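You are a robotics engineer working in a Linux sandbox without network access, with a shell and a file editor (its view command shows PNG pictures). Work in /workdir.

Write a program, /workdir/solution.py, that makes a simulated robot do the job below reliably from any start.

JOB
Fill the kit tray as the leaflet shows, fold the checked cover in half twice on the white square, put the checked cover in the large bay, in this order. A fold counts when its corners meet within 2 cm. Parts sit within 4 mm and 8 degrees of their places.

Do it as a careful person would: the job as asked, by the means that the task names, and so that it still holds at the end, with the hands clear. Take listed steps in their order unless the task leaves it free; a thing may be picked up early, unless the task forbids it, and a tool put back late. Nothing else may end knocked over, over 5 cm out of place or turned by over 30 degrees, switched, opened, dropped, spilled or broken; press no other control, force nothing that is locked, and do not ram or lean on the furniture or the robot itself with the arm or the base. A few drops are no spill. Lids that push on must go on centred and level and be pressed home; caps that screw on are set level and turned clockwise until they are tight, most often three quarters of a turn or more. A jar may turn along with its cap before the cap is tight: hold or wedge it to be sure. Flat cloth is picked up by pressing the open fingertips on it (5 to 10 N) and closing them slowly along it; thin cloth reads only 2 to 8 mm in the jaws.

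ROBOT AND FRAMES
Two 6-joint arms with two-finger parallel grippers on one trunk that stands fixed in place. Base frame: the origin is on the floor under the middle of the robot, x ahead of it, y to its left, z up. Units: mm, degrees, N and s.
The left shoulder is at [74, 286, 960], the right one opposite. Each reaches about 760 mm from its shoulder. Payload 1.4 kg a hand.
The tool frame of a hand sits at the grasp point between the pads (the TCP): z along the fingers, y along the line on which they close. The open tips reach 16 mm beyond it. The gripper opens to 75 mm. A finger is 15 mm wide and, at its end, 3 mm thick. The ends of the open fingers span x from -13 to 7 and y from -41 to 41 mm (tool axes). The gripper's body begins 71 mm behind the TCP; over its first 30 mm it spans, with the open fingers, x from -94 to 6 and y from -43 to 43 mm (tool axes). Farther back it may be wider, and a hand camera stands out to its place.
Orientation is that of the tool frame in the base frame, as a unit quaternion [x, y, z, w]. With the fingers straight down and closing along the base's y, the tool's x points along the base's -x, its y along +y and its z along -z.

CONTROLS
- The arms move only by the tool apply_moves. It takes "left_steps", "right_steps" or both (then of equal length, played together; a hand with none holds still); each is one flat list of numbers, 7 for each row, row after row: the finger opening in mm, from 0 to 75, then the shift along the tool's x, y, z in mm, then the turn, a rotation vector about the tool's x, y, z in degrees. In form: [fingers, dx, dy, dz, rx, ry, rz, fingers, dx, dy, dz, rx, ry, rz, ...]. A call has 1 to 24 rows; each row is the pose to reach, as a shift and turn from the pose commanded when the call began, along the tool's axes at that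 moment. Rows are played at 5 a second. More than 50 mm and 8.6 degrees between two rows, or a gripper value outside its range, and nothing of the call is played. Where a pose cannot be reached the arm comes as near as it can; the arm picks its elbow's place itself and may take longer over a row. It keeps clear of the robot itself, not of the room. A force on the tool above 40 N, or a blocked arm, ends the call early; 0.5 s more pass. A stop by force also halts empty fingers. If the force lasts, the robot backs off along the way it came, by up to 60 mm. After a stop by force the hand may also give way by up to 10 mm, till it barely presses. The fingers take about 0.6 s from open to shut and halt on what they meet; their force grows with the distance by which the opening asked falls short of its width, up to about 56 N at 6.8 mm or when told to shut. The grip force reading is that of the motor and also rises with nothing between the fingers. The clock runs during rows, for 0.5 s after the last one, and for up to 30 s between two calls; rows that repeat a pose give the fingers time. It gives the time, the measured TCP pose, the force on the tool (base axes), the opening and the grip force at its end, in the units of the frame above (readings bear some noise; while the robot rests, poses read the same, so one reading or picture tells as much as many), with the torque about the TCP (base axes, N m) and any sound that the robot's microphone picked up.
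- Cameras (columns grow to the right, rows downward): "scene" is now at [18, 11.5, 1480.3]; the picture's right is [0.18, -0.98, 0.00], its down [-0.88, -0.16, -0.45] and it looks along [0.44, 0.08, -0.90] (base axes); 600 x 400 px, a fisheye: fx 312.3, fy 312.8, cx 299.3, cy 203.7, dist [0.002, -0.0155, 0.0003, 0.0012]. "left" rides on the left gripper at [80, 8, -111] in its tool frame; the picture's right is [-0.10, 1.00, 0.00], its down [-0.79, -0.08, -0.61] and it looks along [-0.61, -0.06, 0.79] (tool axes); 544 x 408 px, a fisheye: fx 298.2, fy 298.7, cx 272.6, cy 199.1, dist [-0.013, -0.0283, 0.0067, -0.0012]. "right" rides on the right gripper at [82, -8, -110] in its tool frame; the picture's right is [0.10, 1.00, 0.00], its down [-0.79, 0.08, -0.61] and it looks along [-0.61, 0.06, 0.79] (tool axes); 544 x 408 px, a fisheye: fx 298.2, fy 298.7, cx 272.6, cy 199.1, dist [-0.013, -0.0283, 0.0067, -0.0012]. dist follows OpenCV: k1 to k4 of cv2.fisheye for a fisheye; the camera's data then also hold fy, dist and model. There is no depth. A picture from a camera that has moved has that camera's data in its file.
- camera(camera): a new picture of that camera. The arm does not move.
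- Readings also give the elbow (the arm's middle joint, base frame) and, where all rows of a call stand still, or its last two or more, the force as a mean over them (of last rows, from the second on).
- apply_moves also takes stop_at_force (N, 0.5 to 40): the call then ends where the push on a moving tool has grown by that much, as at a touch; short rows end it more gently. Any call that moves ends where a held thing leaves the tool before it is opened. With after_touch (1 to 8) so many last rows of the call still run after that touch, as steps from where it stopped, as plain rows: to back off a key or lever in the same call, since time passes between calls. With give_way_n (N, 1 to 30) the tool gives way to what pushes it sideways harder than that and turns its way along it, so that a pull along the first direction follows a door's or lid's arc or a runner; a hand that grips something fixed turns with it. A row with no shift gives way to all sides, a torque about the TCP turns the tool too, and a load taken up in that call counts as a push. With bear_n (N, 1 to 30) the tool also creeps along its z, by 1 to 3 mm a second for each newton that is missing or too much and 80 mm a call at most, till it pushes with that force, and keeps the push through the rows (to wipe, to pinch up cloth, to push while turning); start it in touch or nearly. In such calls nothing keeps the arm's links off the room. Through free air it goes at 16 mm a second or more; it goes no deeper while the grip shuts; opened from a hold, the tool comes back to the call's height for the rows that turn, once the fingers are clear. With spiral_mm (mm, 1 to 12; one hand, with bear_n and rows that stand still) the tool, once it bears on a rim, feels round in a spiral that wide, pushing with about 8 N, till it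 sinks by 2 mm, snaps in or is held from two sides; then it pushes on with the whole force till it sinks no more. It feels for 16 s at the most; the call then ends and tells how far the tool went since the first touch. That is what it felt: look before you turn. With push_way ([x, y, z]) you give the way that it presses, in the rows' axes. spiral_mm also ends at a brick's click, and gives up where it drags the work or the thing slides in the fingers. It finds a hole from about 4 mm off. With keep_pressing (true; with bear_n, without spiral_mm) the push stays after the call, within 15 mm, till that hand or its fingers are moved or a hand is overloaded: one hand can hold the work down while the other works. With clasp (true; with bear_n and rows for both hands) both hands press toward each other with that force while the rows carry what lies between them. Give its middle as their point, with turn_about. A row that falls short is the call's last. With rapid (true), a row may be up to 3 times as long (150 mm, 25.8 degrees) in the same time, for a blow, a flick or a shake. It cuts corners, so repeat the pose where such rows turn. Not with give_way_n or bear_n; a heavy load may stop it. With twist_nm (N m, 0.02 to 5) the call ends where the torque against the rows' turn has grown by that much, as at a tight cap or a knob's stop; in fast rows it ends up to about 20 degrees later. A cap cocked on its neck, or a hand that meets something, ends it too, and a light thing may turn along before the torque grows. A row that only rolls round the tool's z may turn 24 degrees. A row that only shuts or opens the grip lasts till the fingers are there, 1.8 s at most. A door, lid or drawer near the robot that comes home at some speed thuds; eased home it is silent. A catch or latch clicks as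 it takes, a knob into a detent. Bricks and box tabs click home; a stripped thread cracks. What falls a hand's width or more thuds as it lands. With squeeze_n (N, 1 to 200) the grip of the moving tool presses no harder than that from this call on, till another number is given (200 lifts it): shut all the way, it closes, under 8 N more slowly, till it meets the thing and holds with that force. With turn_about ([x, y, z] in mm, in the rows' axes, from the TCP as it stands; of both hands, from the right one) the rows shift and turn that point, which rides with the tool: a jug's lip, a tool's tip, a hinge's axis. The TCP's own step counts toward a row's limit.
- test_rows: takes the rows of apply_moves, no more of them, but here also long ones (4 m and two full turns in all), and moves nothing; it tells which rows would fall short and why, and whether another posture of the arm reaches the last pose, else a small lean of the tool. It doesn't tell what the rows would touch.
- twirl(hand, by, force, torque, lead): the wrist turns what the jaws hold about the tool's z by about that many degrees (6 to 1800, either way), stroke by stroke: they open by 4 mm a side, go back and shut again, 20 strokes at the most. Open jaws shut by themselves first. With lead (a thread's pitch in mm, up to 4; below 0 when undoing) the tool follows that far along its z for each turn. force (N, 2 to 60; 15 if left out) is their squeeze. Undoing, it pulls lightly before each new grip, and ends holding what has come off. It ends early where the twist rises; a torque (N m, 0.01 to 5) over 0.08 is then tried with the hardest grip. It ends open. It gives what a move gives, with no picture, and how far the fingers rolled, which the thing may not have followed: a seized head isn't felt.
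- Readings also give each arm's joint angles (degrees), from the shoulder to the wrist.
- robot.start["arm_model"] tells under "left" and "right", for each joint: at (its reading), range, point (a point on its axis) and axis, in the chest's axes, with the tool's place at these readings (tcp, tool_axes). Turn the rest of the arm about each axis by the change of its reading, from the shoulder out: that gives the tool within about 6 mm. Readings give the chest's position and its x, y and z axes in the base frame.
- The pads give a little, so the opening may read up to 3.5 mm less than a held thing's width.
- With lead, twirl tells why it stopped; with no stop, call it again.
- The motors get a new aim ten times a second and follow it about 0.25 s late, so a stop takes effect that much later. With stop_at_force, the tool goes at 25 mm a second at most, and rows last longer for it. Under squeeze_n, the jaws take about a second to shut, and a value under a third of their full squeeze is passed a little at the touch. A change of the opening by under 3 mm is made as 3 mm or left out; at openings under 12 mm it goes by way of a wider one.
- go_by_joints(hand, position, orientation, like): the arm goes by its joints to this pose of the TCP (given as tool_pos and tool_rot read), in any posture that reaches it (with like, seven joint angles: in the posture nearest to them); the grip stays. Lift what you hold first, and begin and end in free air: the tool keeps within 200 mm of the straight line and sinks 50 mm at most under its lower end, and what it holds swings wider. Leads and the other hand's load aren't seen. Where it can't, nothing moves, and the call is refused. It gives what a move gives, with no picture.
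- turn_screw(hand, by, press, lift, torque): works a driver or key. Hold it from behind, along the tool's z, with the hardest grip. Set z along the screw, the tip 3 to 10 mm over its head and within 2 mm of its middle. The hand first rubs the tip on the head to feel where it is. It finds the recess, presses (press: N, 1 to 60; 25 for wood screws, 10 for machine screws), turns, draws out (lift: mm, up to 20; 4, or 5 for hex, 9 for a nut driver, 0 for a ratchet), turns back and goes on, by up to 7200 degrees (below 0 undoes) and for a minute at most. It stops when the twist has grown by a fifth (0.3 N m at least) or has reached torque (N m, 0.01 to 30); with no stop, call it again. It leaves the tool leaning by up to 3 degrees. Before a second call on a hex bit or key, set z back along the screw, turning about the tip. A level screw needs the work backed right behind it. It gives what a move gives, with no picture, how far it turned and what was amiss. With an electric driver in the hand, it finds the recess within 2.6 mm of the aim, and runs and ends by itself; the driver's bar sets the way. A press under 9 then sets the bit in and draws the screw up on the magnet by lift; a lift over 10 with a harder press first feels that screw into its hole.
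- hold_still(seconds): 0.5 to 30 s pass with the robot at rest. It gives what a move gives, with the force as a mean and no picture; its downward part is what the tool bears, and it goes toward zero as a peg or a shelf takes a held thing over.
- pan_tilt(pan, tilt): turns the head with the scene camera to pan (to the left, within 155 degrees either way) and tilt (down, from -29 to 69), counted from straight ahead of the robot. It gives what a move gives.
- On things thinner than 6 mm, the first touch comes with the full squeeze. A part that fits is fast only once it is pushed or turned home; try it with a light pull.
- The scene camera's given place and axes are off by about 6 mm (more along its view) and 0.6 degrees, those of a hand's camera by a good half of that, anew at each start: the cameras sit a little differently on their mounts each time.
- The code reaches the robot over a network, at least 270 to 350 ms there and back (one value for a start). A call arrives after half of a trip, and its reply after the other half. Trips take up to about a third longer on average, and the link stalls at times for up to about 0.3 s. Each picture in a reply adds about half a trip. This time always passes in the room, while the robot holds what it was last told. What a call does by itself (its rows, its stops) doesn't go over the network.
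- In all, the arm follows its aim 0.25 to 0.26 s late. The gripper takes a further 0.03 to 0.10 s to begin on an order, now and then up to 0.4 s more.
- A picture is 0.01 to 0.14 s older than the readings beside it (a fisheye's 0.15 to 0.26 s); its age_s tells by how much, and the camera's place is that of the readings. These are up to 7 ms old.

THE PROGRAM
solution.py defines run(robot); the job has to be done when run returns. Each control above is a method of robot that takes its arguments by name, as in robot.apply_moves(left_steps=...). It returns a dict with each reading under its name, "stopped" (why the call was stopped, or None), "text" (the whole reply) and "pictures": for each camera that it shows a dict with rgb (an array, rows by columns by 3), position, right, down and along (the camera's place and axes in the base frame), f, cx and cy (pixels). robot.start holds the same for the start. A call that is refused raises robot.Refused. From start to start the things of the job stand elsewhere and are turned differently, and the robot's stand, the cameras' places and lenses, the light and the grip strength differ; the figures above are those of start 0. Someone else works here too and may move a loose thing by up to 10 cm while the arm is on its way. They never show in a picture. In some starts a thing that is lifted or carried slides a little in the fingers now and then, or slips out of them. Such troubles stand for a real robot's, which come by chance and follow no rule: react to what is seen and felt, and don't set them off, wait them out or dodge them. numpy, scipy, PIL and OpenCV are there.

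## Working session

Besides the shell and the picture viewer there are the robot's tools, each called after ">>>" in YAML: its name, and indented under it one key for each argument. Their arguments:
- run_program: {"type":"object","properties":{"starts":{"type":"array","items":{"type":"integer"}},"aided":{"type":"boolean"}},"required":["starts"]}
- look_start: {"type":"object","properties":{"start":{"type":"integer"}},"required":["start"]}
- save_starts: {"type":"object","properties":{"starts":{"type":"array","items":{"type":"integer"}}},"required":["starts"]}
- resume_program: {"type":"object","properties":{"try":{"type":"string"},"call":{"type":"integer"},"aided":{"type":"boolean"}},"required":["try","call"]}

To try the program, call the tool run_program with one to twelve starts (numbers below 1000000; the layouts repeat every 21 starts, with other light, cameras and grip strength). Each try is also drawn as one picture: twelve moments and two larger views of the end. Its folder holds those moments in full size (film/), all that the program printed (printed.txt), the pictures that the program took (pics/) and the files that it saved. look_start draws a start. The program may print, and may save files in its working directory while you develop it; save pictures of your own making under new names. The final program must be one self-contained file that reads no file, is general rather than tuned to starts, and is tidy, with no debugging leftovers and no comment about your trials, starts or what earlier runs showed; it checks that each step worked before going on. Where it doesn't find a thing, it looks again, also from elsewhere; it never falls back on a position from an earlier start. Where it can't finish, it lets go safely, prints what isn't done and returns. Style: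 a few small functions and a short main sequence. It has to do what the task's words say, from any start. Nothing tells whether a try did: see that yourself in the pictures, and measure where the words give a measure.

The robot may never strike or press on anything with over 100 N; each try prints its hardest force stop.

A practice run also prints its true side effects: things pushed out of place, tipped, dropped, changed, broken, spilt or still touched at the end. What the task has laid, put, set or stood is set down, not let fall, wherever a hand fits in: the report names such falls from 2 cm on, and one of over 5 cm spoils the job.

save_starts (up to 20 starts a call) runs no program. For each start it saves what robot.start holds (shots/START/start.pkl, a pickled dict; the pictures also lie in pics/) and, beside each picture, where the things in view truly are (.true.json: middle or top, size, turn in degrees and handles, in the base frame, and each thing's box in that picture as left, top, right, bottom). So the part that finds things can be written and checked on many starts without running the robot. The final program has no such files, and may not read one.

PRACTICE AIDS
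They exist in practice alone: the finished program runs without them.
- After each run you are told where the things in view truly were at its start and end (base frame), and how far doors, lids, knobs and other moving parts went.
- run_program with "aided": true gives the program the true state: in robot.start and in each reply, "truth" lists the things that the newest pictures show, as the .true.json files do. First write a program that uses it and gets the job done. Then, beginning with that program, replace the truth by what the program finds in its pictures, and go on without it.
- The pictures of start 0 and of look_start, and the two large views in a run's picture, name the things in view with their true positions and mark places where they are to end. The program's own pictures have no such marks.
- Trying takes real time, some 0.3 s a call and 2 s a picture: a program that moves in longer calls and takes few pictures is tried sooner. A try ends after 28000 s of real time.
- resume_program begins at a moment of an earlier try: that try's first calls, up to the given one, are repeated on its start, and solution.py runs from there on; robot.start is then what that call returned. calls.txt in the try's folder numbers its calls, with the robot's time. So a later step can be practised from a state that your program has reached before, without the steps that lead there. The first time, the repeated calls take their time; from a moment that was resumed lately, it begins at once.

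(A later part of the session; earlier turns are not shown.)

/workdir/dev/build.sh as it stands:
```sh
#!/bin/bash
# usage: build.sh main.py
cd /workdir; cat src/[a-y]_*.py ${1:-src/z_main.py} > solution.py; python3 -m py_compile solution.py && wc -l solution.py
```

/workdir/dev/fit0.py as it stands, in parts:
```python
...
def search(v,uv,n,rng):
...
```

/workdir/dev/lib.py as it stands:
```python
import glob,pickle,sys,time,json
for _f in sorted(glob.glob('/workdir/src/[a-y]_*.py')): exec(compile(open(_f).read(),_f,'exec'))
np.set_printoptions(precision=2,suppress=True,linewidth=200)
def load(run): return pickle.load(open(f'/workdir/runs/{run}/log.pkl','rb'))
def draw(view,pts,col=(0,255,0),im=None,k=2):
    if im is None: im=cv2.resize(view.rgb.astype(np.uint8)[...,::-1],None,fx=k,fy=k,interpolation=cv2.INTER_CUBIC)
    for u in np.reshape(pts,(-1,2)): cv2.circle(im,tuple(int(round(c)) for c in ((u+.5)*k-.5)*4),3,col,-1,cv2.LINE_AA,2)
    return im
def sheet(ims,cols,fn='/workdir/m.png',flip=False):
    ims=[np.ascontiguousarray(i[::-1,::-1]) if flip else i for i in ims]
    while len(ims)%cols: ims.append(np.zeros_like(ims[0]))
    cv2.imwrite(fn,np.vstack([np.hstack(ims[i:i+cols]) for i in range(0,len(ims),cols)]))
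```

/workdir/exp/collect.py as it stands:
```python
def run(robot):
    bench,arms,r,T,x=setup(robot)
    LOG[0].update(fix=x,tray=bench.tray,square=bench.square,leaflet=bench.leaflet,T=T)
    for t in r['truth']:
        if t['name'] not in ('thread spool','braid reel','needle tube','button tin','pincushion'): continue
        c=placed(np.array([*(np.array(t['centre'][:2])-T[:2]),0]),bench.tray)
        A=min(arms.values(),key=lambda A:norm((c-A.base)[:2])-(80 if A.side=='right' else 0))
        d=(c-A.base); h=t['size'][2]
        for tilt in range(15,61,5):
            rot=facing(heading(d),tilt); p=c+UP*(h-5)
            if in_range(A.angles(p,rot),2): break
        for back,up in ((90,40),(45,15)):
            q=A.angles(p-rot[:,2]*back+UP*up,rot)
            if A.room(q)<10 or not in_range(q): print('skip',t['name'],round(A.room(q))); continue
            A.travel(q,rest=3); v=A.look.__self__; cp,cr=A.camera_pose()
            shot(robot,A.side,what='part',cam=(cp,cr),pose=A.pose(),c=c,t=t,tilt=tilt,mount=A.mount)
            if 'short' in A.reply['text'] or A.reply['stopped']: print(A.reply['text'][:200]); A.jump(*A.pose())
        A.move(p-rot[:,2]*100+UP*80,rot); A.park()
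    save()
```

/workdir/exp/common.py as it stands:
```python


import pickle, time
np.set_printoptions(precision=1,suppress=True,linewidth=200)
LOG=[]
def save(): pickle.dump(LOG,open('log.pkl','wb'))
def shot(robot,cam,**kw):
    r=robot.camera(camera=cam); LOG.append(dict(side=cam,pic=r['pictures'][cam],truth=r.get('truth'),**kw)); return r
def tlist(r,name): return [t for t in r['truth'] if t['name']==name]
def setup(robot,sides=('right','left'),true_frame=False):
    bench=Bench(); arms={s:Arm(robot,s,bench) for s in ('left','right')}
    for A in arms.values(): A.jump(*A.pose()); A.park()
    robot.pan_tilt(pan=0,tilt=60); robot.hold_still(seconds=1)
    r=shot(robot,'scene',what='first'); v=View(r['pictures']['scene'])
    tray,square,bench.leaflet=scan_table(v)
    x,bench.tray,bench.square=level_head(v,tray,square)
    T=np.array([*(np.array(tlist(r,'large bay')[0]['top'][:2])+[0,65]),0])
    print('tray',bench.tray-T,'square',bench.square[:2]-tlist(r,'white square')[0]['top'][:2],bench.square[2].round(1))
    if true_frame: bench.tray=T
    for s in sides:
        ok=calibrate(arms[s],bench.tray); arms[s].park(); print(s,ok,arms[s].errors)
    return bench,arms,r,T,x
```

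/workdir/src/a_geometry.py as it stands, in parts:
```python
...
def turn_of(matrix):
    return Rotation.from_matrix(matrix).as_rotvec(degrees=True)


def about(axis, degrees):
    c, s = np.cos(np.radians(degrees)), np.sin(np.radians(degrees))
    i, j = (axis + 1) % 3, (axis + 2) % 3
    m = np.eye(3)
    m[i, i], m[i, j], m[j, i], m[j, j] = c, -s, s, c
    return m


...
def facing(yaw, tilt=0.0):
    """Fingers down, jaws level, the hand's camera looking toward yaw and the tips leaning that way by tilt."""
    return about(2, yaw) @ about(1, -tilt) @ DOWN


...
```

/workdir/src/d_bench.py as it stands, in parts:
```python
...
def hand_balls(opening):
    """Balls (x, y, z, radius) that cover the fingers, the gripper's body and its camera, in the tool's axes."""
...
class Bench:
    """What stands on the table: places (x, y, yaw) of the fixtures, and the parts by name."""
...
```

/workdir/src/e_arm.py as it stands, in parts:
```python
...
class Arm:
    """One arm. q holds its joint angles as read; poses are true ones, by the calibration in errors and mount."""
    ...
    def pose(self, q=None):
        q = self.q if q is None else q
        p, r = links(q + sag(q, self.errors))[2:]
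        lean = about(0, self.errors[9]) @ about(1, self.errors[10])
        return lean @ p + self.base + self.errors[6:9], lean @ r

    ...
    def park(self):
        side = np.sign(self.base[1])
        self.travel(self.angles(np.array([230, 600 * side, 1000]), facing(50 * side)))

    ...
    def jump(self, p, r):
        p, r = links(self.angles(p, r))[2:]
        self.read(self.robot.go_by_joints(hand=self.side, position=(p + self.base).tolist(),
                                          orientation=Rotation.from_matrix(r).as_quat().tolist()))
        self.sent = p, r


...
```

>>> run_program:
  starts: [0,2,11]
  aided: true

```text
start 0: the program crashed; ended at 132 s after 51 calls; force stops 0; side effects: none; picture: runs/013_start0/film.png
truly, at the start (base frame, mm): thread spool middle [560.0, -173.0, 768.0], turned -54.0 degrees; thread spool middle [661.0, -327.0, 768.0], turned 97.0 degrees; braid reel middle [413.0, -484.0, 760.0], turned 20.0 degrees; needle tube middle [553.0, -472.0, 769.0], turned 164.0 degrees; button tin middle [705.0, -253.0, 760.0], turned 84.0 degrees; pincushion middle [580.0, -78.0, 763.0], turned 54.0 degrees; checked cover middle [456.0, 142.0, 741.0], its own corners [[339.0, 331.0, 741.0], [270.0, 37.0, 742.0], [564.0, -39.0, 741.0], [633.0, 256.0, 741.0]], 100% lying open; white square top [435.0, 140.0, 740.0], turned -90.0 degrees; large bay top [375.0, -290.0, 745.0], turned -90.0 degrees; kit tray middle [375.0, -225.0, 758.0], turned -90.0 degrees
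truly, at the end (base frame, mm): thread spool middle [560.0, -173.0, 768.0], turned -54.0 degrees; thread spool middle [661.0, -327.0, 768.0], turned 97.0 degrees; braid reel middle [413.0, -484.0, 760.0], turned 20.0 degrees; needle tube middle [553.0, -472.0, 769.0], turned 164.0 degrees; button tin middle [705.0, -253.0, 760.0], turned 84.0 degrees; pincushion middle [580.0, -78.0, 763.0], turned 54.0 degrees; checked cover middle [456.0, 142.0, 741.0], its own corners [[339.0, 331.0, 741.0], [270.0, 37.0, 742.0], [564.0, -39.0, 741.0], [633.0, 256.0, 741.0]], 100% lying open; white square top [435.0, 140.0, 740.0], turned -90.0 degrees; large bay top [375.0, -290.0, 745.0], turned -90.0 degrees; kit tray middle [375.0, -225.0, 758.0], turned -90.0 degrees; leaflet middle [788.0, 26.0, 873.0], turned -89.0 degrees; fabric roll middle [380.0, 905.0, 775.0], turned -90.0 degrees; fabric roll middle [455.0, 905.0, 775.0], turned -90.0 degrees
tray [5.5 3.5 0.1] square [ 6.1 -0.3] 0.2
right True [ 0.1  0.1  0.4  2.8 -0.6 -1.2 22.3  4.   9.5  0.2 -0.6  0.4  0.6  0.7  0.6  0.1 -0.4  0. ]
left True [ 0.9 -0.2 -0.  -0.3 -1.7 -4.2  3.3  0.1 10.6 -0.2 -0.6  0.6  0.6  0.5  0.6 -0.1  0.1  0.1]
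Traceback (most recent call last):
  File "solution.py", line 730, in run
    shot(robot,A.side,what='part',cam=(cp,cr),pose=A.pose(),c=c,t=t,tilt=tilt,mount=A.mount)
    ~~~~^^^^^^^^^^^^^^^^^^^^^^^^^^^^^^^^^^^^^^^^^^^^^^^^^^^^^^^^^^^^^^^^^^^^^^^^^^^^^^^^^^^^
TypeError: shot() got multiple values for argument 'cam'

start 2: the program crashed; ended at 134 s after 53 calls; force stops 0; side effects: none; picture: runs/013_start2/film.png
truly, at the start (base frame, mm): thread spool middle [500.0, -15.0, 768.0], turned 65.0 degrees; thread spool middle [560.0, -70.0, 768.0], turned -77.0 degrees; braid reel middle [584.0, 31.0, 760.0], turned 19.0 degrees; needle tube middle [577.0, 160.0, 769.0], turned 54.0 degrees; button tin middle [470.0, 76.0, 760.0], turned 22.0 degrees; pincushion middle [583.0, -137.0, 763.0], turned 15.0 degrees; checked cover middle [362.0, 318.0, 741.0], its own corners [[232.0, 498.0, 741.0], [184.0, 200.0, 742.0], [483.0, 145.0, 741.0], [531.0, 444.0, 741.0]], 100% lying open; white square top [385.0, 290.0, 740.0], turned -90.0 degrees; large bay top [325.0, -140.0, 745.0], turned -90.0 degrees; leaflet middle [738.0, 162.0, 873.0], turned -89.0 degrees; kit tray middle [325.0, -75.0, 758.0], turned -90.0 degrees
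truly, at the end (base frame, mm): thread spool middle [500.0, -15.0, 768.0], turned 65.0 degrees; thread spool middle [560.0, -70.0, 768.0], turned -77.0 degrees; braid reel middle [584.0, 31.0, 760.0], turned 19.0 degrees; needle tube middle [577.0, 160.0, 769.0], turned 54.0 degrees; button tin middle [470.0, 76.0, 760.0], turned 22.0 degrees; pincushion middle [583.0, -137.0, 763.0], turned 15.0 degrees; checked cover middle [362.0, 318.0, 741.0], its own corners [[232.0, 498.0, 741.0], [184.0, 200.0, 742.0], [483.0, 145.0, 741.0], [531.0, 444.0, 741.0]], 100% lying open; white square top [385.0, 290.0, 740.0], turned -90.0 degrees; large bay top [325.0, -140.0, 745.0], turned -90.0 degrees; kit tray middle [325.0, -75.0, 758.0], turned -90.0 degrees; leaflet middle [738.0, 162.0, 873.0], turned -89.0 degrees
tray [-2.2 -6.3  0.6] square [-1.9 -8.1] 0.9
right True [ 1.   0.5  0.2  0.4 -1.4  0.6  5.7 -7.4 10.3  0.1 -1.1  0.5  0.6  0.8  0.5  0.1 -0.4  0. ]
left True [  1.    0.6  -0.3  -1.9  -1.1   1.  -13.1  -8.3  10.    0.2  -1.4   0.7   0.6   0.6   0.6  -0.2  -0.4   0.1]
Traceback (most recent call last):
  File "solution.py", line 730, in run
    shot(robot,A.side,what='part',cam=(cp,cr),pose=A.pose(),c=c,t=t,tilt=tilt,mount=A.mount)
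    ~~~~^^^^^^^^^^^^^^^^^^^^^^^^^^^^^^^^^^^^^^^^^^^^^^^^^^^^^^^^^^^^^^^^^^^^^^^^^^^^^^^^^^^^
TypeError: shot() got multiple values for argument 'cam'

start 11: the program crashed; ended at 124 s after 51 calls; force stops 0; side effects: none; picture: runs/013_start11/film.png
truly, at the start (base frame, mm): thread spool middle [639.0, -196.0, 768.0], turned -92.0 degrees; thread spool middle [519.0, -168.0, 768.0], turned -80.0 degrees; braid reel middle [403.0, -370.0, 760.0], turned -168.0 degrees; needle tube middle [503.0, -116.0, 769.0], turned -117.0 degrees; button tin middle [443.0, -10.0, 760.0], turned -112.0 degrees; pincushion middle [660.0, -106.0, 763.0], turned -57.0 degrees; checked cover middle [349.0, 286.0, 741.0], its own corners [[173.0, 421.0, 741.0], [214.0, 121.0, 742.0], [514.0, 158.0, 745.0], [475.0, 454.0, 741.0]], 100% lying open; white square top [335.0, 240.0, 740.0], turned -90.0 degrees; large bay top [275.0, -190.0, 745.0], turned -90.0 degrees; kit tray middle [275.0, -125.0, 758.0], turned -90.0 degrees; leaflet middle [597.0, 212.0, 873.0], turned -90.0 degrees
truly, at the end (base frame, mm): thread spool middle [639.0, -196.0, 768.0], turned -92.0 degrees; thread spool middle [519.0, -168.0, 768.0], turned -80.0 degrees; braid reel middle [403.0, -370.0, 760.0], turned -168.0 degrees; needle tube middle [503.0, -116.0, 769.0], turned -117.0 degrees; button tin middle [443.0, -10.0, 760.0], turned -112.0 degrees; pincushion middle [660.0, -106.0, 763.0], turned -57.0 degrees; checked cover middle [349.0, 286.0, 741.0], its own corners [[173.0, 421.0, 741.0], [214.0, 121.0, 742.0], [514.0, 158.0, 745.0], [475.0, 454.0, 741.0]], 100% lying open; white square top [335.0, 240.0, 740.0], turned -90.0 degrees; large bay top [275.0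, -190.0, 745.0], turned -90.0 degrees; kit tray middle [275.0, -125.0, 758.0], turned -90.0 degrees; leaflet middle [597.0, 212.0, 873.0], turned -90.0 degrees
tray [ 1.5 11.8  0.1] square [27.6 10.8] 0.1
right True [-0.1  0.  -0.1 -2.7  0.4  1.6 -7.2 14.1 11.7 -0.2 -0.6  0.6  0.6  0.7  0.6 -0.2 -0.4  0. ]
left True [ 0.6  0.4 -0.   0.6 -2.9  3.2  7.2 17.3 10.3  0.1 -0.9  0.6  0.6  0.6  0.7  0.2  0.1 -0.1]
Traceback (most recent call last):
  File "solution.py", line 730, in run
    shot(robot,A.side,what='part',cam=(cp,cr),pose=A.pose(),c=c,t=t,tilt=tilt,mount=A.mount)
    ~~~~^^^^^^^^^^^^^^^^^^^^^^^^^^^^^^^^^^^^^^^^^^^^^^^^^^^^^^^^^^^^^^^^^^^^^^^^^^^^^^^^^^^^
TypeError: shot() got multiple values for argument 'cam'
```

```bash
cd /workdir; sed -i 's/cam=(cp,cr)/campose=(cp,cr)/' exp/collect.py; cat exp/common.py exp/collect.py > /tmp/m.py; dev/build.sh /tmp/m.py
```

```text
733 solution.py
```

>>> run_program:
  starts: [0,2,11,5,10,16]
  aided: true

```text
start 0: the program ran to its end; ended at 212 s after 85 calls; force stops 0; side effects: none; picture: runs/014_start0/film.png
truly, at the start (base frame, mm): thread spool middle [560.0, -173.0, 768.0], turned -54.0 degrees; thread spool middle [661.0, -327.0, 768.0], turned 97.0 degrees; braid reel middle [413.0, -484.0, 760.0], turned 20.0 degrees; needle tube middle [553.0, -472.0, 769.0], turned 164.0 degrees; button tin middle [705.0, -253.0, 760.0], turned 84.0 degrees; pincushion middle [580.0, -78.0, 763.0], turned 54.0 degrees; checked cover middle [456.0, 142.0, 741.0], its own corners [[339.0, 331.0, 741.0], [270.0, 37.0, 742.0], [564.0, -39.0, 741.0], [633.0, 256.0, 741.0]], 100% lying open; white square top [435.0, 140.0, 740.0], turned -90.0 degrees; large bay top [375.0, -290.0,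 745.0], turned -90.0 degrees; kit tray middle [375.0, -225.0, 758.0], turned -90.0 degrees
truly, at the end (base frame, mm): thread spool middle [560.0, -173.0, 768.0], turned -54.0 degrees; thread spool middle [661.0, -327.0, 768.0], turned 97.0 degrees; braid reel middle [413.0, -484.0, 760.0], turned 20.0 degrees; needle tube middle [553.0, -472.0, 769.0], turned 164.0 degrees; button tin middle [705.0, -253.0, 760.0], turned 84.0 degrees; pincushion middle [580.0, -78.0, 763.0], turned 54.0 degrees; checked cover middle [456.0, 142.0, 741.0], its own corners [[339.0, 331.0, 741.0], [270.0, 37.0, 742.0], [564.0, -39.0, 741.0], [633.0, 256.0, 741.0]], 100% lying open; white square top [435.0, 140.0, 740.0], turned -90.0 degrees; large bay top [375.0, -290.0, 745.0], turned -90.0 degrees; fabric roll middle [380.0, 905.0, 775.0], turned -90.0 degrees; fabric roll middle [455.0, 905.0, 775.0], turned -90.0 degrees
tray [4.7 3.4 0.2] square [ 5.2 -0.9] 0.1
right True [ 0.3 -0.   0.3  3.1 -0.6 -1.2 22.2  2.9  8.5  0.1 -0.8  0.5  0.6  0.7  0.6  0.1 -0.3  0. ]
left True [ 1.2 -0.1  0.1 -0.4 -1.9 -4.3  0.3 -1.7 11.3 -0.1 -0.7  0.6  0.6  0.5  0.6 -0.2  0.2  0.1]
skip pincushion 130

start 2: the program ran to its end; ended at 226 s after 89 calls; force stops 0; side effects: none; picture: runs/014_start2/film.png
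truly, at the start (base frame, mm): thread spool middle [500.0, -15.0, 768.0], turned 65.0 degrees; thread spool middle [560.0, -70.0, 768.0], turned -77.0 degrees; braid reel middle [584.0, 31.0, 760.0], turned 19.0 degrees; needle tube middle [577.0, 160.0, 769.0], turned 54.0 degrees; button tin middle [470.0, 76.0, 760.0], turned 22.0 degrees; pincushion middle [583.0, -137.0, 763.0], turned 15.0 degrees; checked cover middle [362.0, 318.0, 741.0], its own corners [[232.0, 498.0, 741.0], [184.0, 200.0, 742.0], [483.0, 145.0, 741.0], [531.0, 444.0, 741.0]], 100% lying open; white square top [385.0, 290.0, 740.0], turned -90.0 degrees; large bay top [325.0, -140.0, 745.0], turned -90.0 degrees; leaflet middle [738.0, 162.0, 873.0], turned -89.0 degrees; kit tray middle [325.0, -75.0, 758.0], turned -90.0 degrees
truly, at the end (base frame, mm): thread spool middle [500.0, -15.0, 768.0], turned 65.0 degrees; thread spool middle [560.0, -70.0, 768.0], turned -77.0 degrees; braid reel middle [584.0, 31.0, 760.0], turned 19.0 degrees; needle tube middle [577.0, 160.0, 769.0], turned 54.0 degrees; button tin middle [526.0, 100.0, 760.0], turned 22.0 degrees; pincushion middle [583.0, -137.0, 763.0], turned 15.0 degrees; checked cover middle [362.0, 318.0, 741.0], its own corners [[232.0, 498.0, 741.0], [184.0, 200.0, 742.0], [483.0, 145.0, 741.0], [531.0, 444.0, 741.0]], 100% lying open; white square top [385.0, 290.0, 740.0], turned -90.0 degrees; large bay top [325.0, -140.0, 745.0], turned -90.0 degrees
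tray [-2.2 -6.3  0.6] square [-1.9 -8.1] 0.9
right True [ 1.1  0.6  0.3  0.3 -1.4  0.5  6.1 -7.8 10.6  0.1 -1.2  0.5  0.6  0.8  0.6  0.1 -0.4 -0. ]
left True [  0.9   0.7  -0.4  -1.8  -1.1   1.1 -13.2  -8.1   9.6   0.1  -1.5   0.7   0.6   0.6   0.6  -0.2  -0.4   0.1]
skip thread spool 136
skip needle tube 115

start 11: the program ran to its end; ended at 216 s after 88 calls; force stops 0; side effects: none; picture: runs/014_start11/film.png
truly, at the start (base frame, mm): thread spool middle [639.0, -196.0, 768.0], turned -92.0 degrees; thread spool middle [519.0, -168.0, 768.0], turned -80.0 degrees; braid reel middle [403.0, -370.0, 760.0], turned -168.0 degrees; needle tube middle [503.0, -116.0, 769.0], turned -117.0 degrees; button tin middle [443.0, -10.0, 760.0], turned -112.0 degrees; pincushion middle [660.0, -106.0, 763.0], turned -57.0 degrees; checked cover middle [349.0, 286.0, 741.0], its own corners [[173.0, 421.0, 741.0], [214.0, 121.0, 742.0], [514.0, 158.0, 745.0], [475.0, 454.0, 741.0]], 100% lying open; white square top [335.0, 240.0, 740.0], turned -90.0 degrees; large bay top [275.0, -190.0, 745.0], turned -90.0 degrees; kit tray middle [275.0, -125.0, 758.0], turned -90.0 degrees; leaflet middle [597.0, 212.0, 873.0], turned -90.0 degrees
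truly, at the end (base frame, mm): thread spool middle [639.0, -196.0, 768.0], turned -92.0 degrees; thread spool middle [519.0, -168.0, 768.0], turned -80.0 degrees; braid reel middle [403.0, -370.0, 760.0], turned -168.0 degrees; needle tube middle [503.0, -116.0, 769.0], turned -117.0 degrees; button tin middle [443.0, -10.0, 760.0], turned -112.0 degrees; pincushion middle [660.0, -106.0, 763.0], turned -57.0 degrees; checked cover middle [349.0, 286.0, 741.0], its own corners [[173.0, 421.0, 741.0], [214.0, 121.0, 742.0], [514.0, 158.0, 745.0], [475.0, 454.0, 741.0]], 100% lying open; white square top [335.0, 240.0, 740.0], turned -90.0 degrees; large bay top [275.0, -190.0, 745.0], turned -90.0 degrees
tray [ 1.5 11.8  0.1] square [27.5 10.8] 0.0
right True [ 0.   0.1 -0.3 -2.5  0.3  1.5 -7.1 13.5 10.4 -0.  -0.6  0.6  0.6  0.6  0.6 -0.2 -0.4  0.1]
left True [ 0.6  0.4 -0.3  0.8 -2.9  3.3  6.5 17.4  9.7  0.1 -0.8  0.6  0.6  0.5  0.6  0.1  0.2 -0. ]

start 5: the program ran to its end; ended at 221 s after 89 calls; force stops 0; side effects: none; picture: runs/014_start5/film.png
truly, at the start (base frame, mm): thread spool middle [564.0, -360.0, 768.0], turned 134.0 degrees; thread spool middle [559.0, -236.0, 768.0], turned -39.0 degrees; braid reel middle [644.0, -432.0, 760.0], turned 81.0 degrees; needle tube middle [513.0, -106.0, 769.0], turned -49.0 degrees; button tin middle [588.0, -77.0, 760.0], turned 104.0 degrees; pincushion middle [765.0, -247.0, 763.0], turned 34.0 degrees; checked cover middle [454.0, 188.0, 741.0], its own corners [[263.0, 300.0, 741.0], [340.0, 8.0, 742.0], [635.0, 80.0, 741.0], [557.0, 372.0, 741.0]], 100% lying open; white square top [435.0, 140.0, 740.0], turned -90.0 degrees; large bay top [375.0, -290.0, 745.0], turned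 -90.0 degrees; kit tray middle [375.0, -225.0, 758.0], turned -90.0 degrees
truly, at the end (base frame, mm): thread spool middle [564.0, -360.0, 768.0], turned 134.0 degrees; thread spool middle [559.0, -236.0, 768.0], turned -39.0 degrees; braid reel middle [644.0, -432.0, 760.0], turned 81.0 degrees; needle tube middle [513.0, -106.0, 769.0], turned -49.0 degrees; button tin middle [588.0, -77.0, 760.0], turned 104.0 degrees; pincushion middle [765.0, -247.0, 763.0], turned 34.0 degrees; checked cover middle [454.0, 188.0, 741.0], its own corners [[263.0, 300.0, 741.0], [340.0, 8.0, 742.0], [635.0, 80.0, 741.0], [557.0, 372.0, 741.0]], 100% lying open; white square top [435.0, 140.0, 740.0], turned -90.0 degrees; large bay top [375.0, -290.0, 745.0], turned -90.0 degrees; fabric roll middle [380.0, 905.0, 775.0], turned -90.0 degrees; fabric roll middle [455.0, 905.0, 775.0], turned -90.0 degrees
tray [-3.7 11.3  0.5] square [-4.3  7.2] 0.3
right True [ 0.2  0.1  0.9  3.4  1.1 -2.8 18.   6.2  9.9 -0.2 -0.8  0.5  0.6  0.7  0.7 -0.1 -0.3  0.1]
left True [-0.2  0.5 -0.4  0.4  3.3  2.2 -7.3  5.   8.5 -0.1 -1.1  0.6  0.6  0.6  0.6 -0.2 -0.7  0.1]

start 10: the program ran to its end; ended at 210 s after 88 calls; force stops 0; side effects: none; picture: runs/014_start10/film.png
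truly, at the start (base frame, mm): thread spool middle [523.0, -179.0, 768.0], turned 141.0 degrees; thread spool middle [434.0, -399.0, 768.0], turned -3.0 degrees; braid reel middle [660.0, -300.0, 760.0], turned -13.0 degrees; needle tube middle [541.0, -315.0, 769.0], turned -135.0 degrees; button tin middle [729.0, -153.0, 760.0], turned 75.0 degrees; pincushion middle [511.0, -82.0, 763.0], turned 45.0 degrees; checked cover middle [354.0, 256.0, 741.0], its own corners [[176.0, 388.0, 741.0], [221.0, 90.0, 742.0], [522.0, 128.0, 741.0], [477.0, 428.0, 741.0]], 100% lying open; white square top [385.0, 240.0, 740.0], turned -90.0 degrees; large bay top [325.0, -190.0, 745.0], turned -90.0 degrees; kit tray middle [325.0, -125.0, 758.0], turned -90.0 degrees; leaflet middle [705.0, 157.0, 873.0], turned -94.0 degrees
truly, at the end (base frame, mm): thread spool middle [523.0, -179.0, 768.0], turned 141.0 degrees; thread spool middle [434.0, -399.0, 768.0], turned -3.0 degrees; braid reel middle [660.0, -300.0, 760.0], turned -13.0 degrees; needle tube middle [541.0, -315.0, 769.0], turned -135.0 degrees; button tin middle [729.0, -153.0, 760.0], turned 75.0 degrees; pincushion middle [511.0, -82.0, 763.0], turned 45.0 degrees; checked cover middle [354.0, 256.0, 741.0], its own corners [[176.0, 388.0, 741.0], [221.0, 90.0, 742.0], [522.0, 128.0, 741.0], [477.0, 428.0, 741.0]], 100% lying open; white square top [385.0, 240.0, 740.0], turned -90.0 degrees; large bay top [325.0, -190.0, 745.0], turned -90.0 degrees
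tray [-1.8 -4.5  0.5] square [-2.8 -7.1] 0.2
right True [ -0.2   0.4   0.   -3.7   1.9   0.4 -12.6  -8.1  14.6   0.1  -0.8   0.7   0.5   0.5   0.6  -0.4  -0.    0.4]
left True [  1.8   0.3  -0.3  -1.4  -3.5  -0.8 -12.5  -6.   10.1   0.   -0.8   0.7   0.6   0.5   0.7  -0.   -0.2  -0.1]

start 16: the program ran to its end; ended at 228 s after 90 calls; force stops 0; side effects: none; picture: runs/014_start16/film.png
truly, at the start (base frame, mm): thread spool middle [468.0, -37.0, 768.0], turned -177.0 degrees; thread spool middle [509.0, -231.0, 768.0], turned 2.0 degrees; braid reel middle [520.0, -125.0, 760.0], turned 38.0 degrees; needle tube middle [456.0, -121.0, 769.0], turned -6.0 degrees; button tin middle [607.0, -194.0, 760.0], turned -27.0 degrees; pincushion middle [562.0, -27.0, 763.0], turned -43.0 degrees; checked cover middle [371.0, 209.0, 741.0], its own corners [[185.0, 329.0, 741.0], [249.0, 34.0, 742.0], [547.0, 93.0, 741.0], [482.0, 389.0, 741.0]], 100% lying open; white square top [385.0, 190.0, 740.0], turned -90.0 degrees; large bay top [325.0, -240.0, 745.0], turned -90.0 degrees; kit tray middle [325.0, -175.0, 758.0], turned -90.0 degrees
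truly, at the end (base frame, mm): thread spool middle [468.0, -37.0, 768.0], turned -177.0 degrees; thread spool middle [509.0, -231.0, 768.0], turned 2.0 degrees; braid reel middle [520.0, -125.0, 760.0], turned 38.0 degrees; needle tube middle [456.0, -121.0, 769.0], turned -6.0 degrees; button tin middle [607.0, -194.0, 760.0], turned -27.0 degrees; pincushion middle [562.0, -27.0, 763.0], turned -43.0 degrees; checked cover middle [371.0, 209.0, 741.0], its own corners [[185.0, 329.0, 741.0], [249.0, 34.0, 742.0], [547.0, 93.0, 741.0], [482.0, 389.0, 741.0]], 100% lying open; white square top [385.0, 190.0, 740.0], turned -90.0 degrees; large bay top [325.0, -240.0, 745.0], turned -90.0 degrees; fabric roll middle [330.0, 955.0, 775.0], turned -90.0 degrees; fabric roll middle [405.0, 955.0, 775.0], turned -90.0 degrees
tray [-3.6 -4.8  0.4] square [-4.6 -8.4] 0.2
right True [ 0.8  0.1  0.3 -0.7 -0.9 -3.9 -1.3 -9.3 12.3  0.  -0.8  0.5  0.6  1.   0.7 -0.6  0.1  0.4]
left True [ 0.7 -0.  -0.6  1.6  0.1 -0.5 -2.8 -9.7  8.5 -0.1 -0.4  0.7  0.6  0.4  0.7 -0.2 -0.1  0. ]
```

```bash
cd /workdir; git add -A >/dev/null; git commit -qm infra; grep -l test_rows runs/*/solution.py runs/*/calls.txt | head; for f in runs/010_start3 runs/009_start4; do echo == $f; head -c 2500 $f/printed.txt; done
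```

```text
runs/009_start4/solution.py
runs/009_start4/calls.txt
== runs/010_start3
l jump t 1.7 [ 300.  520. 1000.] err [-2.4 -2.1  1. ] [0.8 0.  2.7] F [-1.5, -0.7, -1.0] dq [-0.1 -0.9  1.1 -0.7  0.7  2.9] w 75.0 
r jump t 3.5 [380. -60. 870.] err [-1.8  0.9  8.5] [-0.   0.1  2.1] F [-0.1, 0.6, 0.6] dq [ 0.2 -0.7 -1.   1.9  0.7  1.7] w 75.0 
r jump t 428.7 [ 330. -300.  870.] err [ 5.2 -0.5 -1.8] [-0.3 -0.1 -0.6] F [1.1, 0.7, 0.6] dq [ 0.1  1.2 -0.9 -0.4 -0.4 -0.6] w 75.0 
r jump t 853.8 [ 640. -300.  870.] err [-3.2  1.2  3.3] [-0.5  0.1 -0.2] F [-5.0, 0.0, -0.8] dq [ 0.3 -1.   1.1 -0.  -0.8 -0.1] w 75.0 
1279.0
== runs/009_start4
l jump t 1.2 [350. 200. 900.] err [-3.1  0.7  5.5] [0.7 0.7 2.7] F [0.6, -0.3, 1.0] dq [ 0.1 -0.3 -0.8  2.   0.5  2.7] w 75.0 
r jump t 3.0 [ 250. -520. 1000.] err [ 6.3 -3.5 -2.3] [-0.5 -0.5 -2.4] F [1.7, -1.8, 1.0] dq [ 0.1  1.2 -1.1 -0.8 -0.  -2.4] w 75.0 
{'stopped': None, 'text': 'every row is in reach', 'every row is in reach': '', 'truth': [{'name': 'thread spool', 'centre': [523.0, -292.0, 768.0], 'size': [34.0, 34.0, 56.0], 'yaw': -153.0, 'tilt': 0, 'foot_top_z': [740.0, 796.0]}, {'name': 'thread spool', 'centre': [686.0, 64.0, 768.0], 'size': [34.0, 34.0, 56.0], 'yaw': -165.0, 'tilt': 0, 'foot_top_z': [740.0, 796.0]}, {'name': 'braid reel', 'centre': [451.0, -308.0, 760.0], 'size': [50.0, 50.0, 40.0], 'yaw': -159.0, 'tilt': 0, 'foot_top_z': [740.0, 780.0]}, {'name': 'needle tube', 'centre': [566.0, 32.0, 769.0], 'size': [23.0, 23.0, 58.0], 'yaw': 108.0, 'tilt': 0, 'foot_top_z': [740.0, 798.0]}, {'name': 'button tin', 'centre': [634.0, -149.0, 760.0], 'size': [44.0, 44.0, 40.0], 'yaw': -76.0, 'tilt': 0, 'foot_top_z': [740.0, 780.0]}, {'name': 'pincushion', 'centre': [674.0, -22.0, 763.0], 'size': [48.0, 48.0, 45.0], 'yaw': -1.0, 'tilt':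 0, 'foot_top_z': [740.0, 785.0]}, {'name': 'checked cover', 'centre': [513.0, 308.0, 741.0], 'corners': [[636.0, 480.0, 741.0], [335.0, 440.0, 741.0], [380.0, 141.0, 742.0], [681.0, 181.0, 741.0]], 'top_z': 742.0, 'own_corners': [[335.0, 440.0, 741.0], [380.0, 141.0, 742.0], [681.0, 181.0, 741.0], [636.0, 480.0, 741.0]], 'lies_open': 1.0}, {'name': 'white square', 'top': [485.0, 290.0, 740.0], 'size': [360.0, 360.0], 'yaw': -90.0}, {'name': 'large bay', 'top': [425.0, -140.0, 745.0], 'size': [186.0, 190.0], 'yaw': -90.0}, {'name': 'kit tray', 'centre': [425.0, -75.0, 758.0], 'size': [326.0, 200.0, 36.0], 'yaw': -90.0, 'tilt': 0, 'foot_top_z': [740.0, 776.0]}], 'pictures': {}}
{'stopped': None, 'text': 'every row is in reach', 'every row is in reach': '', 'truth': [{'name': 'thread spool', 'centre': [523.0, -292.0, 768.0], 'size': [34.0, 34.0, 56.0], 'yaw': -153.0, 'tilt': 0, 'foot_top_z': [740.0, 796.0]}, {'name': 'thread spool', 'centre': [686.0, 64.0, 768.0], 'size': [34.0, 34.0, 56.0], 'yaw': -165.0, 'tilt': 0, 'foot_top_z': [740.0, 796.0]}, {'name': 'braid reel', 'centre': [451.0, -308.0, 760.0], 'size': [50.0, 50.0, 40.0], 'yaw': -159.0, 'tilt': 0, 'foot_top_z': [740.0, 780.0]}, {'name': 'needle tube', 'centre': [566.0, 32.0, 769.0], 'size': [23.0, 23.0, 58.0], 'yaw': 108.0, 'tilt': 0, 'foot_top_z': [740.0, 79bash: git: command not found
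bash: git: command not found
```

```bash
cd /workdir; cat > exp/probe.py <<'E'
def run(robot):
    bench=Bench(); A=Arm(robot,'left',bench); B=Arm(robot,'right',bench)
    B.jump(*B.pose()); B.park()
    A.jump(np.array([380,350,900.]),facing(0))
    n=0
    for y in (150,300,400,500):
      for yaw in (-90,-45,0,45,90):
        for lean in (0,10,20):
          for z in (738,760,800,860,900):
            r=about(1,lean)@facing(yaw); p0,r0=A.sent; xs=[380]+list(np.arange(326,149,-8))
            rows=[float(v) for x in xs for v in (40,*(np.array([x,y,z])-A.base-p0)@r0,*turn_of(r0.T@r))]
            t=robot.test_rows(left_steps=rows)['text']
            LOG.append((y,yaw,lean,z,xs,t))
    save()
E
cat exp/common.py exp/probe.py > /tmp/m.py; dev/build.sh /tmp/m.py
```

```text
728 solution.py
```

>>> run_program:
  starts: [4]
  aided: true

```text
start 4: the program ran to its end; ended at 117 s after 303 calls; force stops 0; side effects: none; picture: runs/015_start4/film.png
truly, at the start (base frame, mm): thread spool middle [523.0, -292.0, 768.0], turned -153.0 degrees; thread spool middle [686.0, 64.0, 768.0], turned -165.0 degrees; braid reel middle [451.0, -308.0, 760.0], turned -159.0 degrees; needle tube middle [566.0, 32.0, 769.0], turned 108.0 degrees; button tin middle [634.0, -149.0, 760.0], turned -76.0 degrees; pincushion middle [674.0, -22.0, 763.0], turned -1.0 degrees; checked cover middle [513.0, 308.0, 741.0], its own corners [[335.0, 440.0, 741.0], [380.0, 141.0, 742.0], [681.0, 181.0, 741.0], [636.0, 480.0, 741.0]], 100% lying open; white square top [485.0, 290.0, 740.0], turned -90.0 degrees; large bay top [425.0, -140.0, 745.0], turned -90.0 degrees; kit tray middle [425.0, -75.0, 758.0], turned -90.0 degrees
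truly, at the end (base frame, mm): thread spool middle [523.0, -292.0, 768.0], turned -153.0 degrees; thread spool middle [686.0, 64.0, 768.0], turned -165.0 degrees; braid reel middle [451.0, -308.0, 760.0], turned -159.0 degrees; needle tube middle [566.0, 32.0, 769.0], turned 108.0 degrees; button tin middle [634.0, -149.0, 760.0], turned -76.0 degrees; pincushion middle [674.0, -22.0, 763.0], turned -1.0 degrees; checked cover middle [513.0, 308.0, 741.0], its own corners [[335.0, 440.0, 741.0], [380.0, 141.0, 742.0], [681.0, 181.0, 741.0], [636.0, 480.0, 741.0]], 100% lying open; white square top [485.0, 290.0, 740.0], turned -90.0 degrees; large bay top [425.0, -140.0, 745.0], turned -90.0 degrees; kit tray middle [425.0, -75.0, 758.0], turned -90.0 degrees
```

```bash
cd /workdir; python3 - <<'E'
import sys; sys.path.insert(0,'dev')
from lib import *
L=load('015_start4')
for l in L[::23]: print(l[:4],l[5][:400])
E
```

```text
(150, -90, 0, 738) left hand would fall short: row 15, 16, 17, 18, 19, 20, 21, 22, 23, 24 (row 15: the arm would meet the robot's body; short by 6.0 mm and 0.0 degrees; no clear posture reaches the last pose from here)
(150, -45, 10, 860) left hand would fall short: row 19, 20, 21, 22, 23, 24 (row 19: the arm would meet the robot's body; short by 10.0 mm and 0.0 degrees; no clear posture reaches the last pose from here)
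(150, 45, 0, 760) left hand would fall short: row 17, 18, 19, 20, 21, 22, 23, 24 (row 17: the arm would meet the robot's body; short by 6.0 mm and 0.0 degrees; no clear posture reaches the last pose from here)
(150, 90, 10, 900) left hand would fall short: row 16, 17, 18, 19, 20, 21, 22, 23, 24 (row 16: joint 6 at its end (1 is at the shoulder); short by 9.0 mm and 0.0 degrees; no clear posture reaches the last pose from here; it does with the tool turned by [-30.0, 0.0, 5.0] degrees about the base axes)
(300, -45, 0, 800) left hand would fall short: row 17, 18, 19, 20, 21, 22, 23, 24 (row 17: the arm would meet the robot's body; short by 7.0 mm and 0.0 degrees; no clear posture reaches the last pose from here)
(300, 0, 20, 738) left hand would fall short: row 24 (row 24: the arm would meet the robot's body; short by 8.0 mm and 0.0 degrees; no clear posture reaches the last pose from here; it does with the tool turned by [-10.0, 11.0, 4.0] degrees about the base axes)
(300, 90, 0, 860) left hand would fall short: row 18, 19, 20, 21, 22, 23, 24 (row 18: the arm would meet the robot's body; short by 9.0 mm and 0.0 degrees; no clear posture reaches the last pose from here)
(400, -90, 20, 760) left hand would fall short: row 18, 19, 20, 21, 22, 23, 24 (row 18: the arm would meet the robot's body; short by 7.0 mm and 0.0 degrees; no clear posture reaches the last pose from here)
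(400, 0, 0, 900) every row is in reach
(400, 45, 20, 800) left hand would fall short: row 18, 19, 20, 21, 22, 23, 24 (row 18: the arm would meet the robot's body; short by 3.0 mm and 0.0 degrees; no clear posture reaches the last pose from here)
(500, -90, 10, 738) left hand would fall short: row 5, 6, 7, 8, 9, 10, 11, 12, 13, 14, 15, 16, 17, 18, 19, 20, 21, 22, 23, 24 (row 5: joint 6 at its end (1 is at the shoulder); short by 10.0 mm and 1.0 degrees; no clear posture reaches the last pose from here)
(500, -45, 20, 860) every row is in reach
(500, 45, 10, 760) every row is in reach
(500, 90, 20, 900) left hand would fall short: row 1 (row 1: joint 4 at its end (1 is at the shoulder); short by 10.0 mm and 6.0 degrees; another posture of the arm reaches the last pose)
```

```bash
cd /workdir; python3 - <<'E'
import sys,re; sys.path.insert(0,'dev')
from lib import *
L=load('015_start4')
D={}
for y,yaw,lean,z,xs,t in L:
    m=re.search(r'\(row (\d+): (.*?); short by ([\d.]+)',t)
    if not m: D[y,yaw,lean,z]='  - '; continue
    k=int(m[1]); why=m[2]; x=xs[k-1]+float(m[3])
    D[y,yaw,lean,z]='%3d%s'%(x,'b' if 'body' in why else why[6] if 'joint' in why else '?')
for y in (150,300,400,500):
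    print('y',y,' lean 0 | 10 | 20 ; z 738 760 800 860 900')
    for yaw in (-90,-45,0,45,90):
        print('%4d'%yaw,' | '.join(' '.join(D[y,yaw,l,z] for z in (738,760,800,860,900)) for l in (0,10,20)))
print(set(re.search(r'\(row (\d+): (.*?);',l[5])[2] for l in L if 'row ' in l[5] and 'every' not in l[5]))
E
```

```text
y 150  lean 0 | 10 | 20 ; z 738 760 800 860 900
 -90 228b 228b 228b 207b   -  | 217b 217b 215b 207b   -  | 205b 205b 208b 207b   - 
 -45 234b 213b 213b 199b   -  | 210b 203b 202b 200b   -  | 192b 194b 201b 201b 3864
   0 264b 171b 171b 171b   -  | 233b 165b 172b 174b   -  |   -  159b 174b 176b 3854
  45 246b 212b 212b 199b   -  | 219b 202b 202b 200b   -  | 192b 194b 201b 201b   - 
  90 2556 2556 2556 2556 2556 | 2236 2236 2236 2236 2236 | 205b 205b 208b 207b 1886
y 300  lean 0 | 10 | 20 ; z 738 760 800 860 900
 -90 228b 228b 228b 207b 191b | 217b 217b 216b 207b 179b | 205b 205b 208b 207b 166b
 -45 234b 213b 213b 199b 165b | 210b 203b 202b 200b 155b | 192b 194b 201b 201b   - 
   0 264b 206b 217b 226b 213b | 233b 181b 203b 205b 186b | 158b 159b 180b 184b 163b
  45 246b 212b 212b 199b 162b | 219b 202b 202b 200b   -  | 192b 194b 201b 201b   - 
  90 228b 228b 227b 207b 192b | 217b 217b 215b 207b 180b | 205b 205b 208b 207b 168b
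y 400  lean 0 | 10 | 20 ; z 738 760 800 860 900
 -90 228b 228b 228b 207b 192b | 217b 217b 215b 207b 180b | 205b 205b 208b 207b 166b
 -45 213b 213b 213b 199b   -  | 203b 203b 202b 200b   -  | 192b 194b 201b 201b   - 
   0 264b 176b 171b 171b   -  | 233b 165b 172b 174b   -  |   -  159b 174b 176b   - 
  45 246b 205b 205b 199b 174b | 219b 200b 200b 200b   -  | 188b 194b 201b 201b   - 
  90 228b 228b 227b 207b   -  | 217b 217b 215b 207b   -  | 205b 205b 208b 207b   - 
y 500  lean 0 | 10 | 20 ; z 738 760 800 860 900
 -90 3456 3456 3456 3456 3456 | 3126 3126 3126 3126 3126 | 2716 2716 2716 2716 2716
 -45 186b 186b 184b   -    -  | 175b 175b 172b   -    -  | 164b 164b 161b   -    - 
   0   -    -    -    -    -  |   -    -    -    -    -  |   -    -    -    -  3994
  45 236b   -    -    -    -  |   -    -    -    -    -  |   -    -    -    -  3974
  90 185b   -    -    -    -  | 166b   -    -    -    -  |   -    -    -    -  3904
{"the arm would meet the robot's body", 'joint 6 at its end (1 is at the shoulder)', 'joint 4 at its end (1 is at the shoulder)'}
```

```bash
cd /workdir; python3 - <<'E'
import sys,re; sys.path.insert(0,'dev')
from lib import *
L=load('015_start4')
P=[];free=[]
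B=hand_balls(40.)
for y,yaw,lean,z,xs,t in L:
    m=re.search(r'\(row (\d+): (.*?); short by ([\d.]+)',t)
    r=about(1,lean)@facing(yaw)
    if m and 'body' not in m[2]: continue
    x=xs[int(m[1])-1]+float(m[3]) if m else 150
    P.append((y,yaw,lean,z,x,bool(m),r))
def gap(b,par):
    xf,zt,yh,R=par
    box=np.max([b[:,0]-xf,b[:,2]-zt,abs(b[:,1])-yh],0)
    post=np.hypot(b[:,0]-60,abs(b[:,1])-300)-R
    return (np.minimum(box,post)-b[:,3]).min()
def lim(p,par):
    y,yaw,lean,z,x,hit,r=p
    b=B.copy(); b[:,:3]=b[:,:3]@r.T+[0,y,z]
    for xx in np.arange(330,149,-4):
        if gap(b+[xx,0,0,0],par)<0: return xx+2
    return 150
best=[]
for xf in (155,160,165,170):
  for zt in (840,845,850):
    for R in (45,55):
      e=np.array([lim(p,(xf,zt,450,R))-p[4] for p in P]); best.append((np.abs(e).mean(),(e<-6).sum(),xf,zt,R))
for b in sorted(best)[:8]: print(b)
par=(165,850,450,55)
for p in P:
    e=lim(p,par)-p[4]
    if e<-6 or e>30: print(p[:6],e)
E
```

```text
(np.float64(10.011152416356877), np.int64(114), 170, 850, 45)
(np.float64(10.048327137546469), np.int64(109), 170, 850, 55)
(np.float64(11.565055762081784), np.int64(137), 165, 850, 45)
(np.float64(11.572490706319703), np.int64(115), 170, 845, 55)
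(np.float64(11.58736059479554), np.int64(131), 165, 850, 55)
(np.float64(11.594795539033457), np.int64(121), 170, 845, 45)
(np.float64(13.46096654275093), np.int64(141), 165, 845, 55)
(np.float64(13.49814126394052), np.int64(147), 165, 845, 45)
(150, -90, 0, 738, np.float64(228.0), True) -20.0
(150, -90, 0, 760, np.float64(228.0), True) -20.0
(150, -90, 0, 800, np.float64(228.0), True) -24.0
(150, -90, 0, 860, np.float64(207.0), True) -19.0
(150, -90, 10, 738, np.float64(217.0), True) -21.0
(150, -90, 10, 760, np.float64(217.0), True) -21.0
(150, -90, 10, 800, np.float64(215.0), True) -19.0
(150, -90, 10, 860, np.float64(207.0), True) -15.0
(150, -90, 20, 738, np.float64(205.0), True) -13.0
(150, -90, 20, 760, np.float64(205.0), True) -13.0
(150, -90, 20, 800, np.float64(208.0), True) -16.0
(150, -90, 20, 860, np.float64(207.0), True) -55.0
(150, -45, 0, 760, np.float64(213.0), True) -13.0
(150, -45, 0, 800, np.float64(213.0), True) -13.0
(150, -45, 0, 860, np.float64(199.0), True) -11.0
(150, -45, 10, 760, np.float64(203.0), True) -11.0
(150, -45, 10, 800, np.float64(202.0), True) -10.0
(150, -45, 10, 860, np.float64(200.0), True) -12.0
(150, -45, 20, 800, np.float64(201.0), True) -9.0
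(150, -45, 20, 860, np.float64(201.0), True) -21.0
(150, 0, 10, 738, np.float64(233.0), True) -57.0
(150, 45, 0, 760, np.float64(212.0), True) -12.0
(150, 45, 0, 800, np.float64(212.0), True) -12.0
(150, 45, 0, 860, np.float64(199.0), True) -11.0
(150, 45, 10, 760, np.float64(202.0), True) -10.0
(150, 45, 10, 800, np.float64(202.0), True) -10.0
(150, 45, 10, 860, np.float64(200.0), True) -12.0
(150, 45, 20, 800, np.float64(201.0), True) -9.0
(150, 45, 20, 860, np.float64(201.0), True) -21.0
(150, 90, 20, 738, np.float64(205.0), True) -13.0
(150, 90, 20, 760, np.float64(205.0), True) -13.0
(150, 90, 20, 800, np.float64(208.0), True) -16.0
(150, 90, 20, 860, np.float64(207.0), True) -55.0
(300, -90, 0, 738, np.float64(228.0), True) -20.0
(300, -90, 0, 760, np.float64(228.0), True) -20.0
(300, -90, 0, 800, np.float64(228.0), True) -24.0
(300, -90, 0, 860, np.float64(207.0), True) -19.0
(300, -90, 0, 900, np.float64(191.0), True) -35.0
(300, -90, 10, 738, np.float64(217.0), True) -21.0
(300, -90, 10, 760, np.float64(217.0), True) -21.0
(300, -90, 10, 800, np.float64(216.0), True) -20.0
(300, -90, 10, 860, np.float64(207.0), True) -15.0
(300, -90, 10, 900, np.float64(179.0), True) -29.0
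(300, -90, 20, 738, np.float64(205.0), True) -13.0
(300, -90, 20, 760, np.float64(205.0), True) -13.0
(300, -90, 20, 800, np.float64(208.0), True) -16.0
(300, -90, 20, 860, np.float64(207.0), True) -55.0
(300, -90, 20, 900, np.float64(166.0), True) -16.0
(300, -45, 0, 760, np.float64(213.0), True) -13.0
(300, -45, 0, 800, np.float64(213.0), True) -13.0
(300, -45, 0, 860, np.float64(199.0), True) -11.0
(300, -45, 10, 760, np.float64(203.0), True) -11.0
(300, -45, 10, 800, np.float64(202.0), True) -10.0
(300, -45, 10, 860, np.float64(200.0), True) -12.0
(300, -45, 20, 800, np.float64(201.0), True) -9.0
(300, -45, 20, 860, np.float64(201.0), True) -21.0
(300, 0, 10, 738, np.float64(233.0), True) -29.0
(300, 45, 0, 760, np.float64(212.0), True) -12.0
(300, 45, 0, 800, np.float64(212.0), True) -12.0
(300, 45, 0, 860, np.float64(199.0), True) -11.0
(300, 45, 10, 760, np.float64(202.0), True) -10.0
(300, 45, 10, 800, np.float64(202.0), True) -10.0
(300, 45, 10, 860, np.float64(200.0), True) -12.0
(300, 45, 20, 800, np.float64(201.0), True) -9.0
(300, 45, 20, 860, np.float64(201.0), True) -21.0
(300, 90, 0, 738, np.float64(228.0), True) -20.0
(300, 90, 0, 760, np.float64(228.0), True) -20.0
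(300, 90, 0, 800, np.float64(227.0), True) -23.0
(300, 90, 0, 860, np.float64(207.0), True) -19.0
(300, 90, 0, 900, np.float64(192.0), True) -36.0
(300, 90, 10, 738, np.float64(217.0), True) -21.0
(300, 90, 10, 760, np.float64(217.0), True) -21.0
(300, 90, 10, 800, np.float64(215.0), True) -19.0
(300, 90, 10, 860, np.float64(207.0), True) -15.0
(300, 90, 10, 900, np.float64(180.0), True) -30.0
(300, 90, 20, 738, np.float64(205.0), True) -13.0
(300, 90, 20, 760, np.float64(205.0), True) -13.0
(300, 90, 20, 800, np.float64(208.0), True) -16.0
(300, 90, 20, 860, np.float64(207.0), True) -55.0
(300, 90, 20, 900, np.float64(168.0), True) -18.0
(400, -90, 0, 738, np.float64(228.0), True) -20.0
(400, -90, 0, 760, np.float64(228.0), True) -20.0
(400, -90, 0, 800, np.float64(228.0), True) -24.0
(400, -90, 0, 860, np.float64(207.0), True) -19.0
(400, -90, 0, 900, np.float64(192.0), True) -36.0
(400, -90, 10, 738, np.float64(217.0), True) -21.0
(400, -90, 10, 760, np.float64(217.0), True) -21.0
(400, -90, 10, 800, np.float64(215.0), True) -19.0
(400, -90, 10, 860, np.float64(207.0), True) -15.0
(400, -90, 10, 900, np.float64(180.0), True) -30.0
(400, -90, 20, 738, np.float64(205.0), True) -13.0
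(400, -90, 20, 760, np.float64(205.0), True) -13.0
(400, -90, 20, 800, np.float64(208.0), True) -16.0
(400, -90, 20, 860, np.float64(207.0), True) -55.0
(400, -90, 20, 900, np.float64(166.0), True) -16.0
(400, -45, 0, 738, np.float64(213.0), True) 39.0
(400, -45, 0, 760, np.float64(213.0), True) -13.0
(400, -45, 0, 800, np.float64(213.0), True) -13.0
(400, -45, 0, 860, np.float64(199.0), True) -11.0
(400, -45, 10, 760, np.float64(203.0), True) -11.0
(400, -45, 10, 800, np.float64(202.0), True) -10.0
(400, -45, 10, 860, np.float64(200.0), True) -12.0
(400, -45, 20, 800, np.float64(201.0), True) -9.0
(400, -45, 20, 860, np.float64(201.0), True) -21.0
(400, 0, 10, 738, np.float64(233.0), True) -57.0
(400, 45, 0, 860, np.float64(199.0), True) -7.0
(400, 45, 10, 760, np.float64(200.0), True) -8.0
(400, 45, 10, 800, np.float64(200.0), True) -8.0
(400, 45, 10, 860, np.float64(200.0), True) -12.0
(400, 45, 20, 800, np.float64(201.0), True) -9.0
(400, 45, 20, 860, np.float64(201.0), True) -21.0
(400, 90, 0, 738, np.float64(228.0), True) -20.0
(400, 90, 0, 760, np.float64(228.0), True) -20.0
(400, 90, 0, 800, np.float64(227.0), True) -23.0
(400, 90, 0, 860, np.float64(207.0), True) -19.0
(400, 90, 10, 738, np.float64(217.0), True) -21.0
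(400, 90, 10, 760, np.float64(217.0), True) -21.0
(400, 90, 10, 800, np.float64(215.0), True) -19.0
(400, 90, 10, 860, np.float64(207.0), True) -15.0
(400, 90, 20, 738, np.float64(205.0), True) -13.0
(400, 90, 20, 760, np.float64(205.0), True) -13.0
(400, 90, 20, 800, np.float64(208.0), True) -16.0
(400, 90, 20, 860, np.float64(207.0), True) -55.0
(500, -45, 0, 738, np.float64(186.0), True) -10.0
(500, -45, 0, 760, np.float64(186.0), True) -10.0
(500, -45, 0, 800, np.float64(184.0), True) -24.0
(500, -45, 10, 738, np.float64(175.0), True) -11.0
(500, -45, 10, 760, np.float64(175.0), True) -11.0
(500, -45, 10, 800, np.float64(172.0), True) -16.0
(500, -45, 20, 738, np.float64(164.0), True) -12.0
(500, -45, 20, 760, np.float64(164.0), True) -12.0
(500, -45, 20, 800, np.float64(161.0), True) -9.0
(500, 45, 10, 738, 150, False) 78
```

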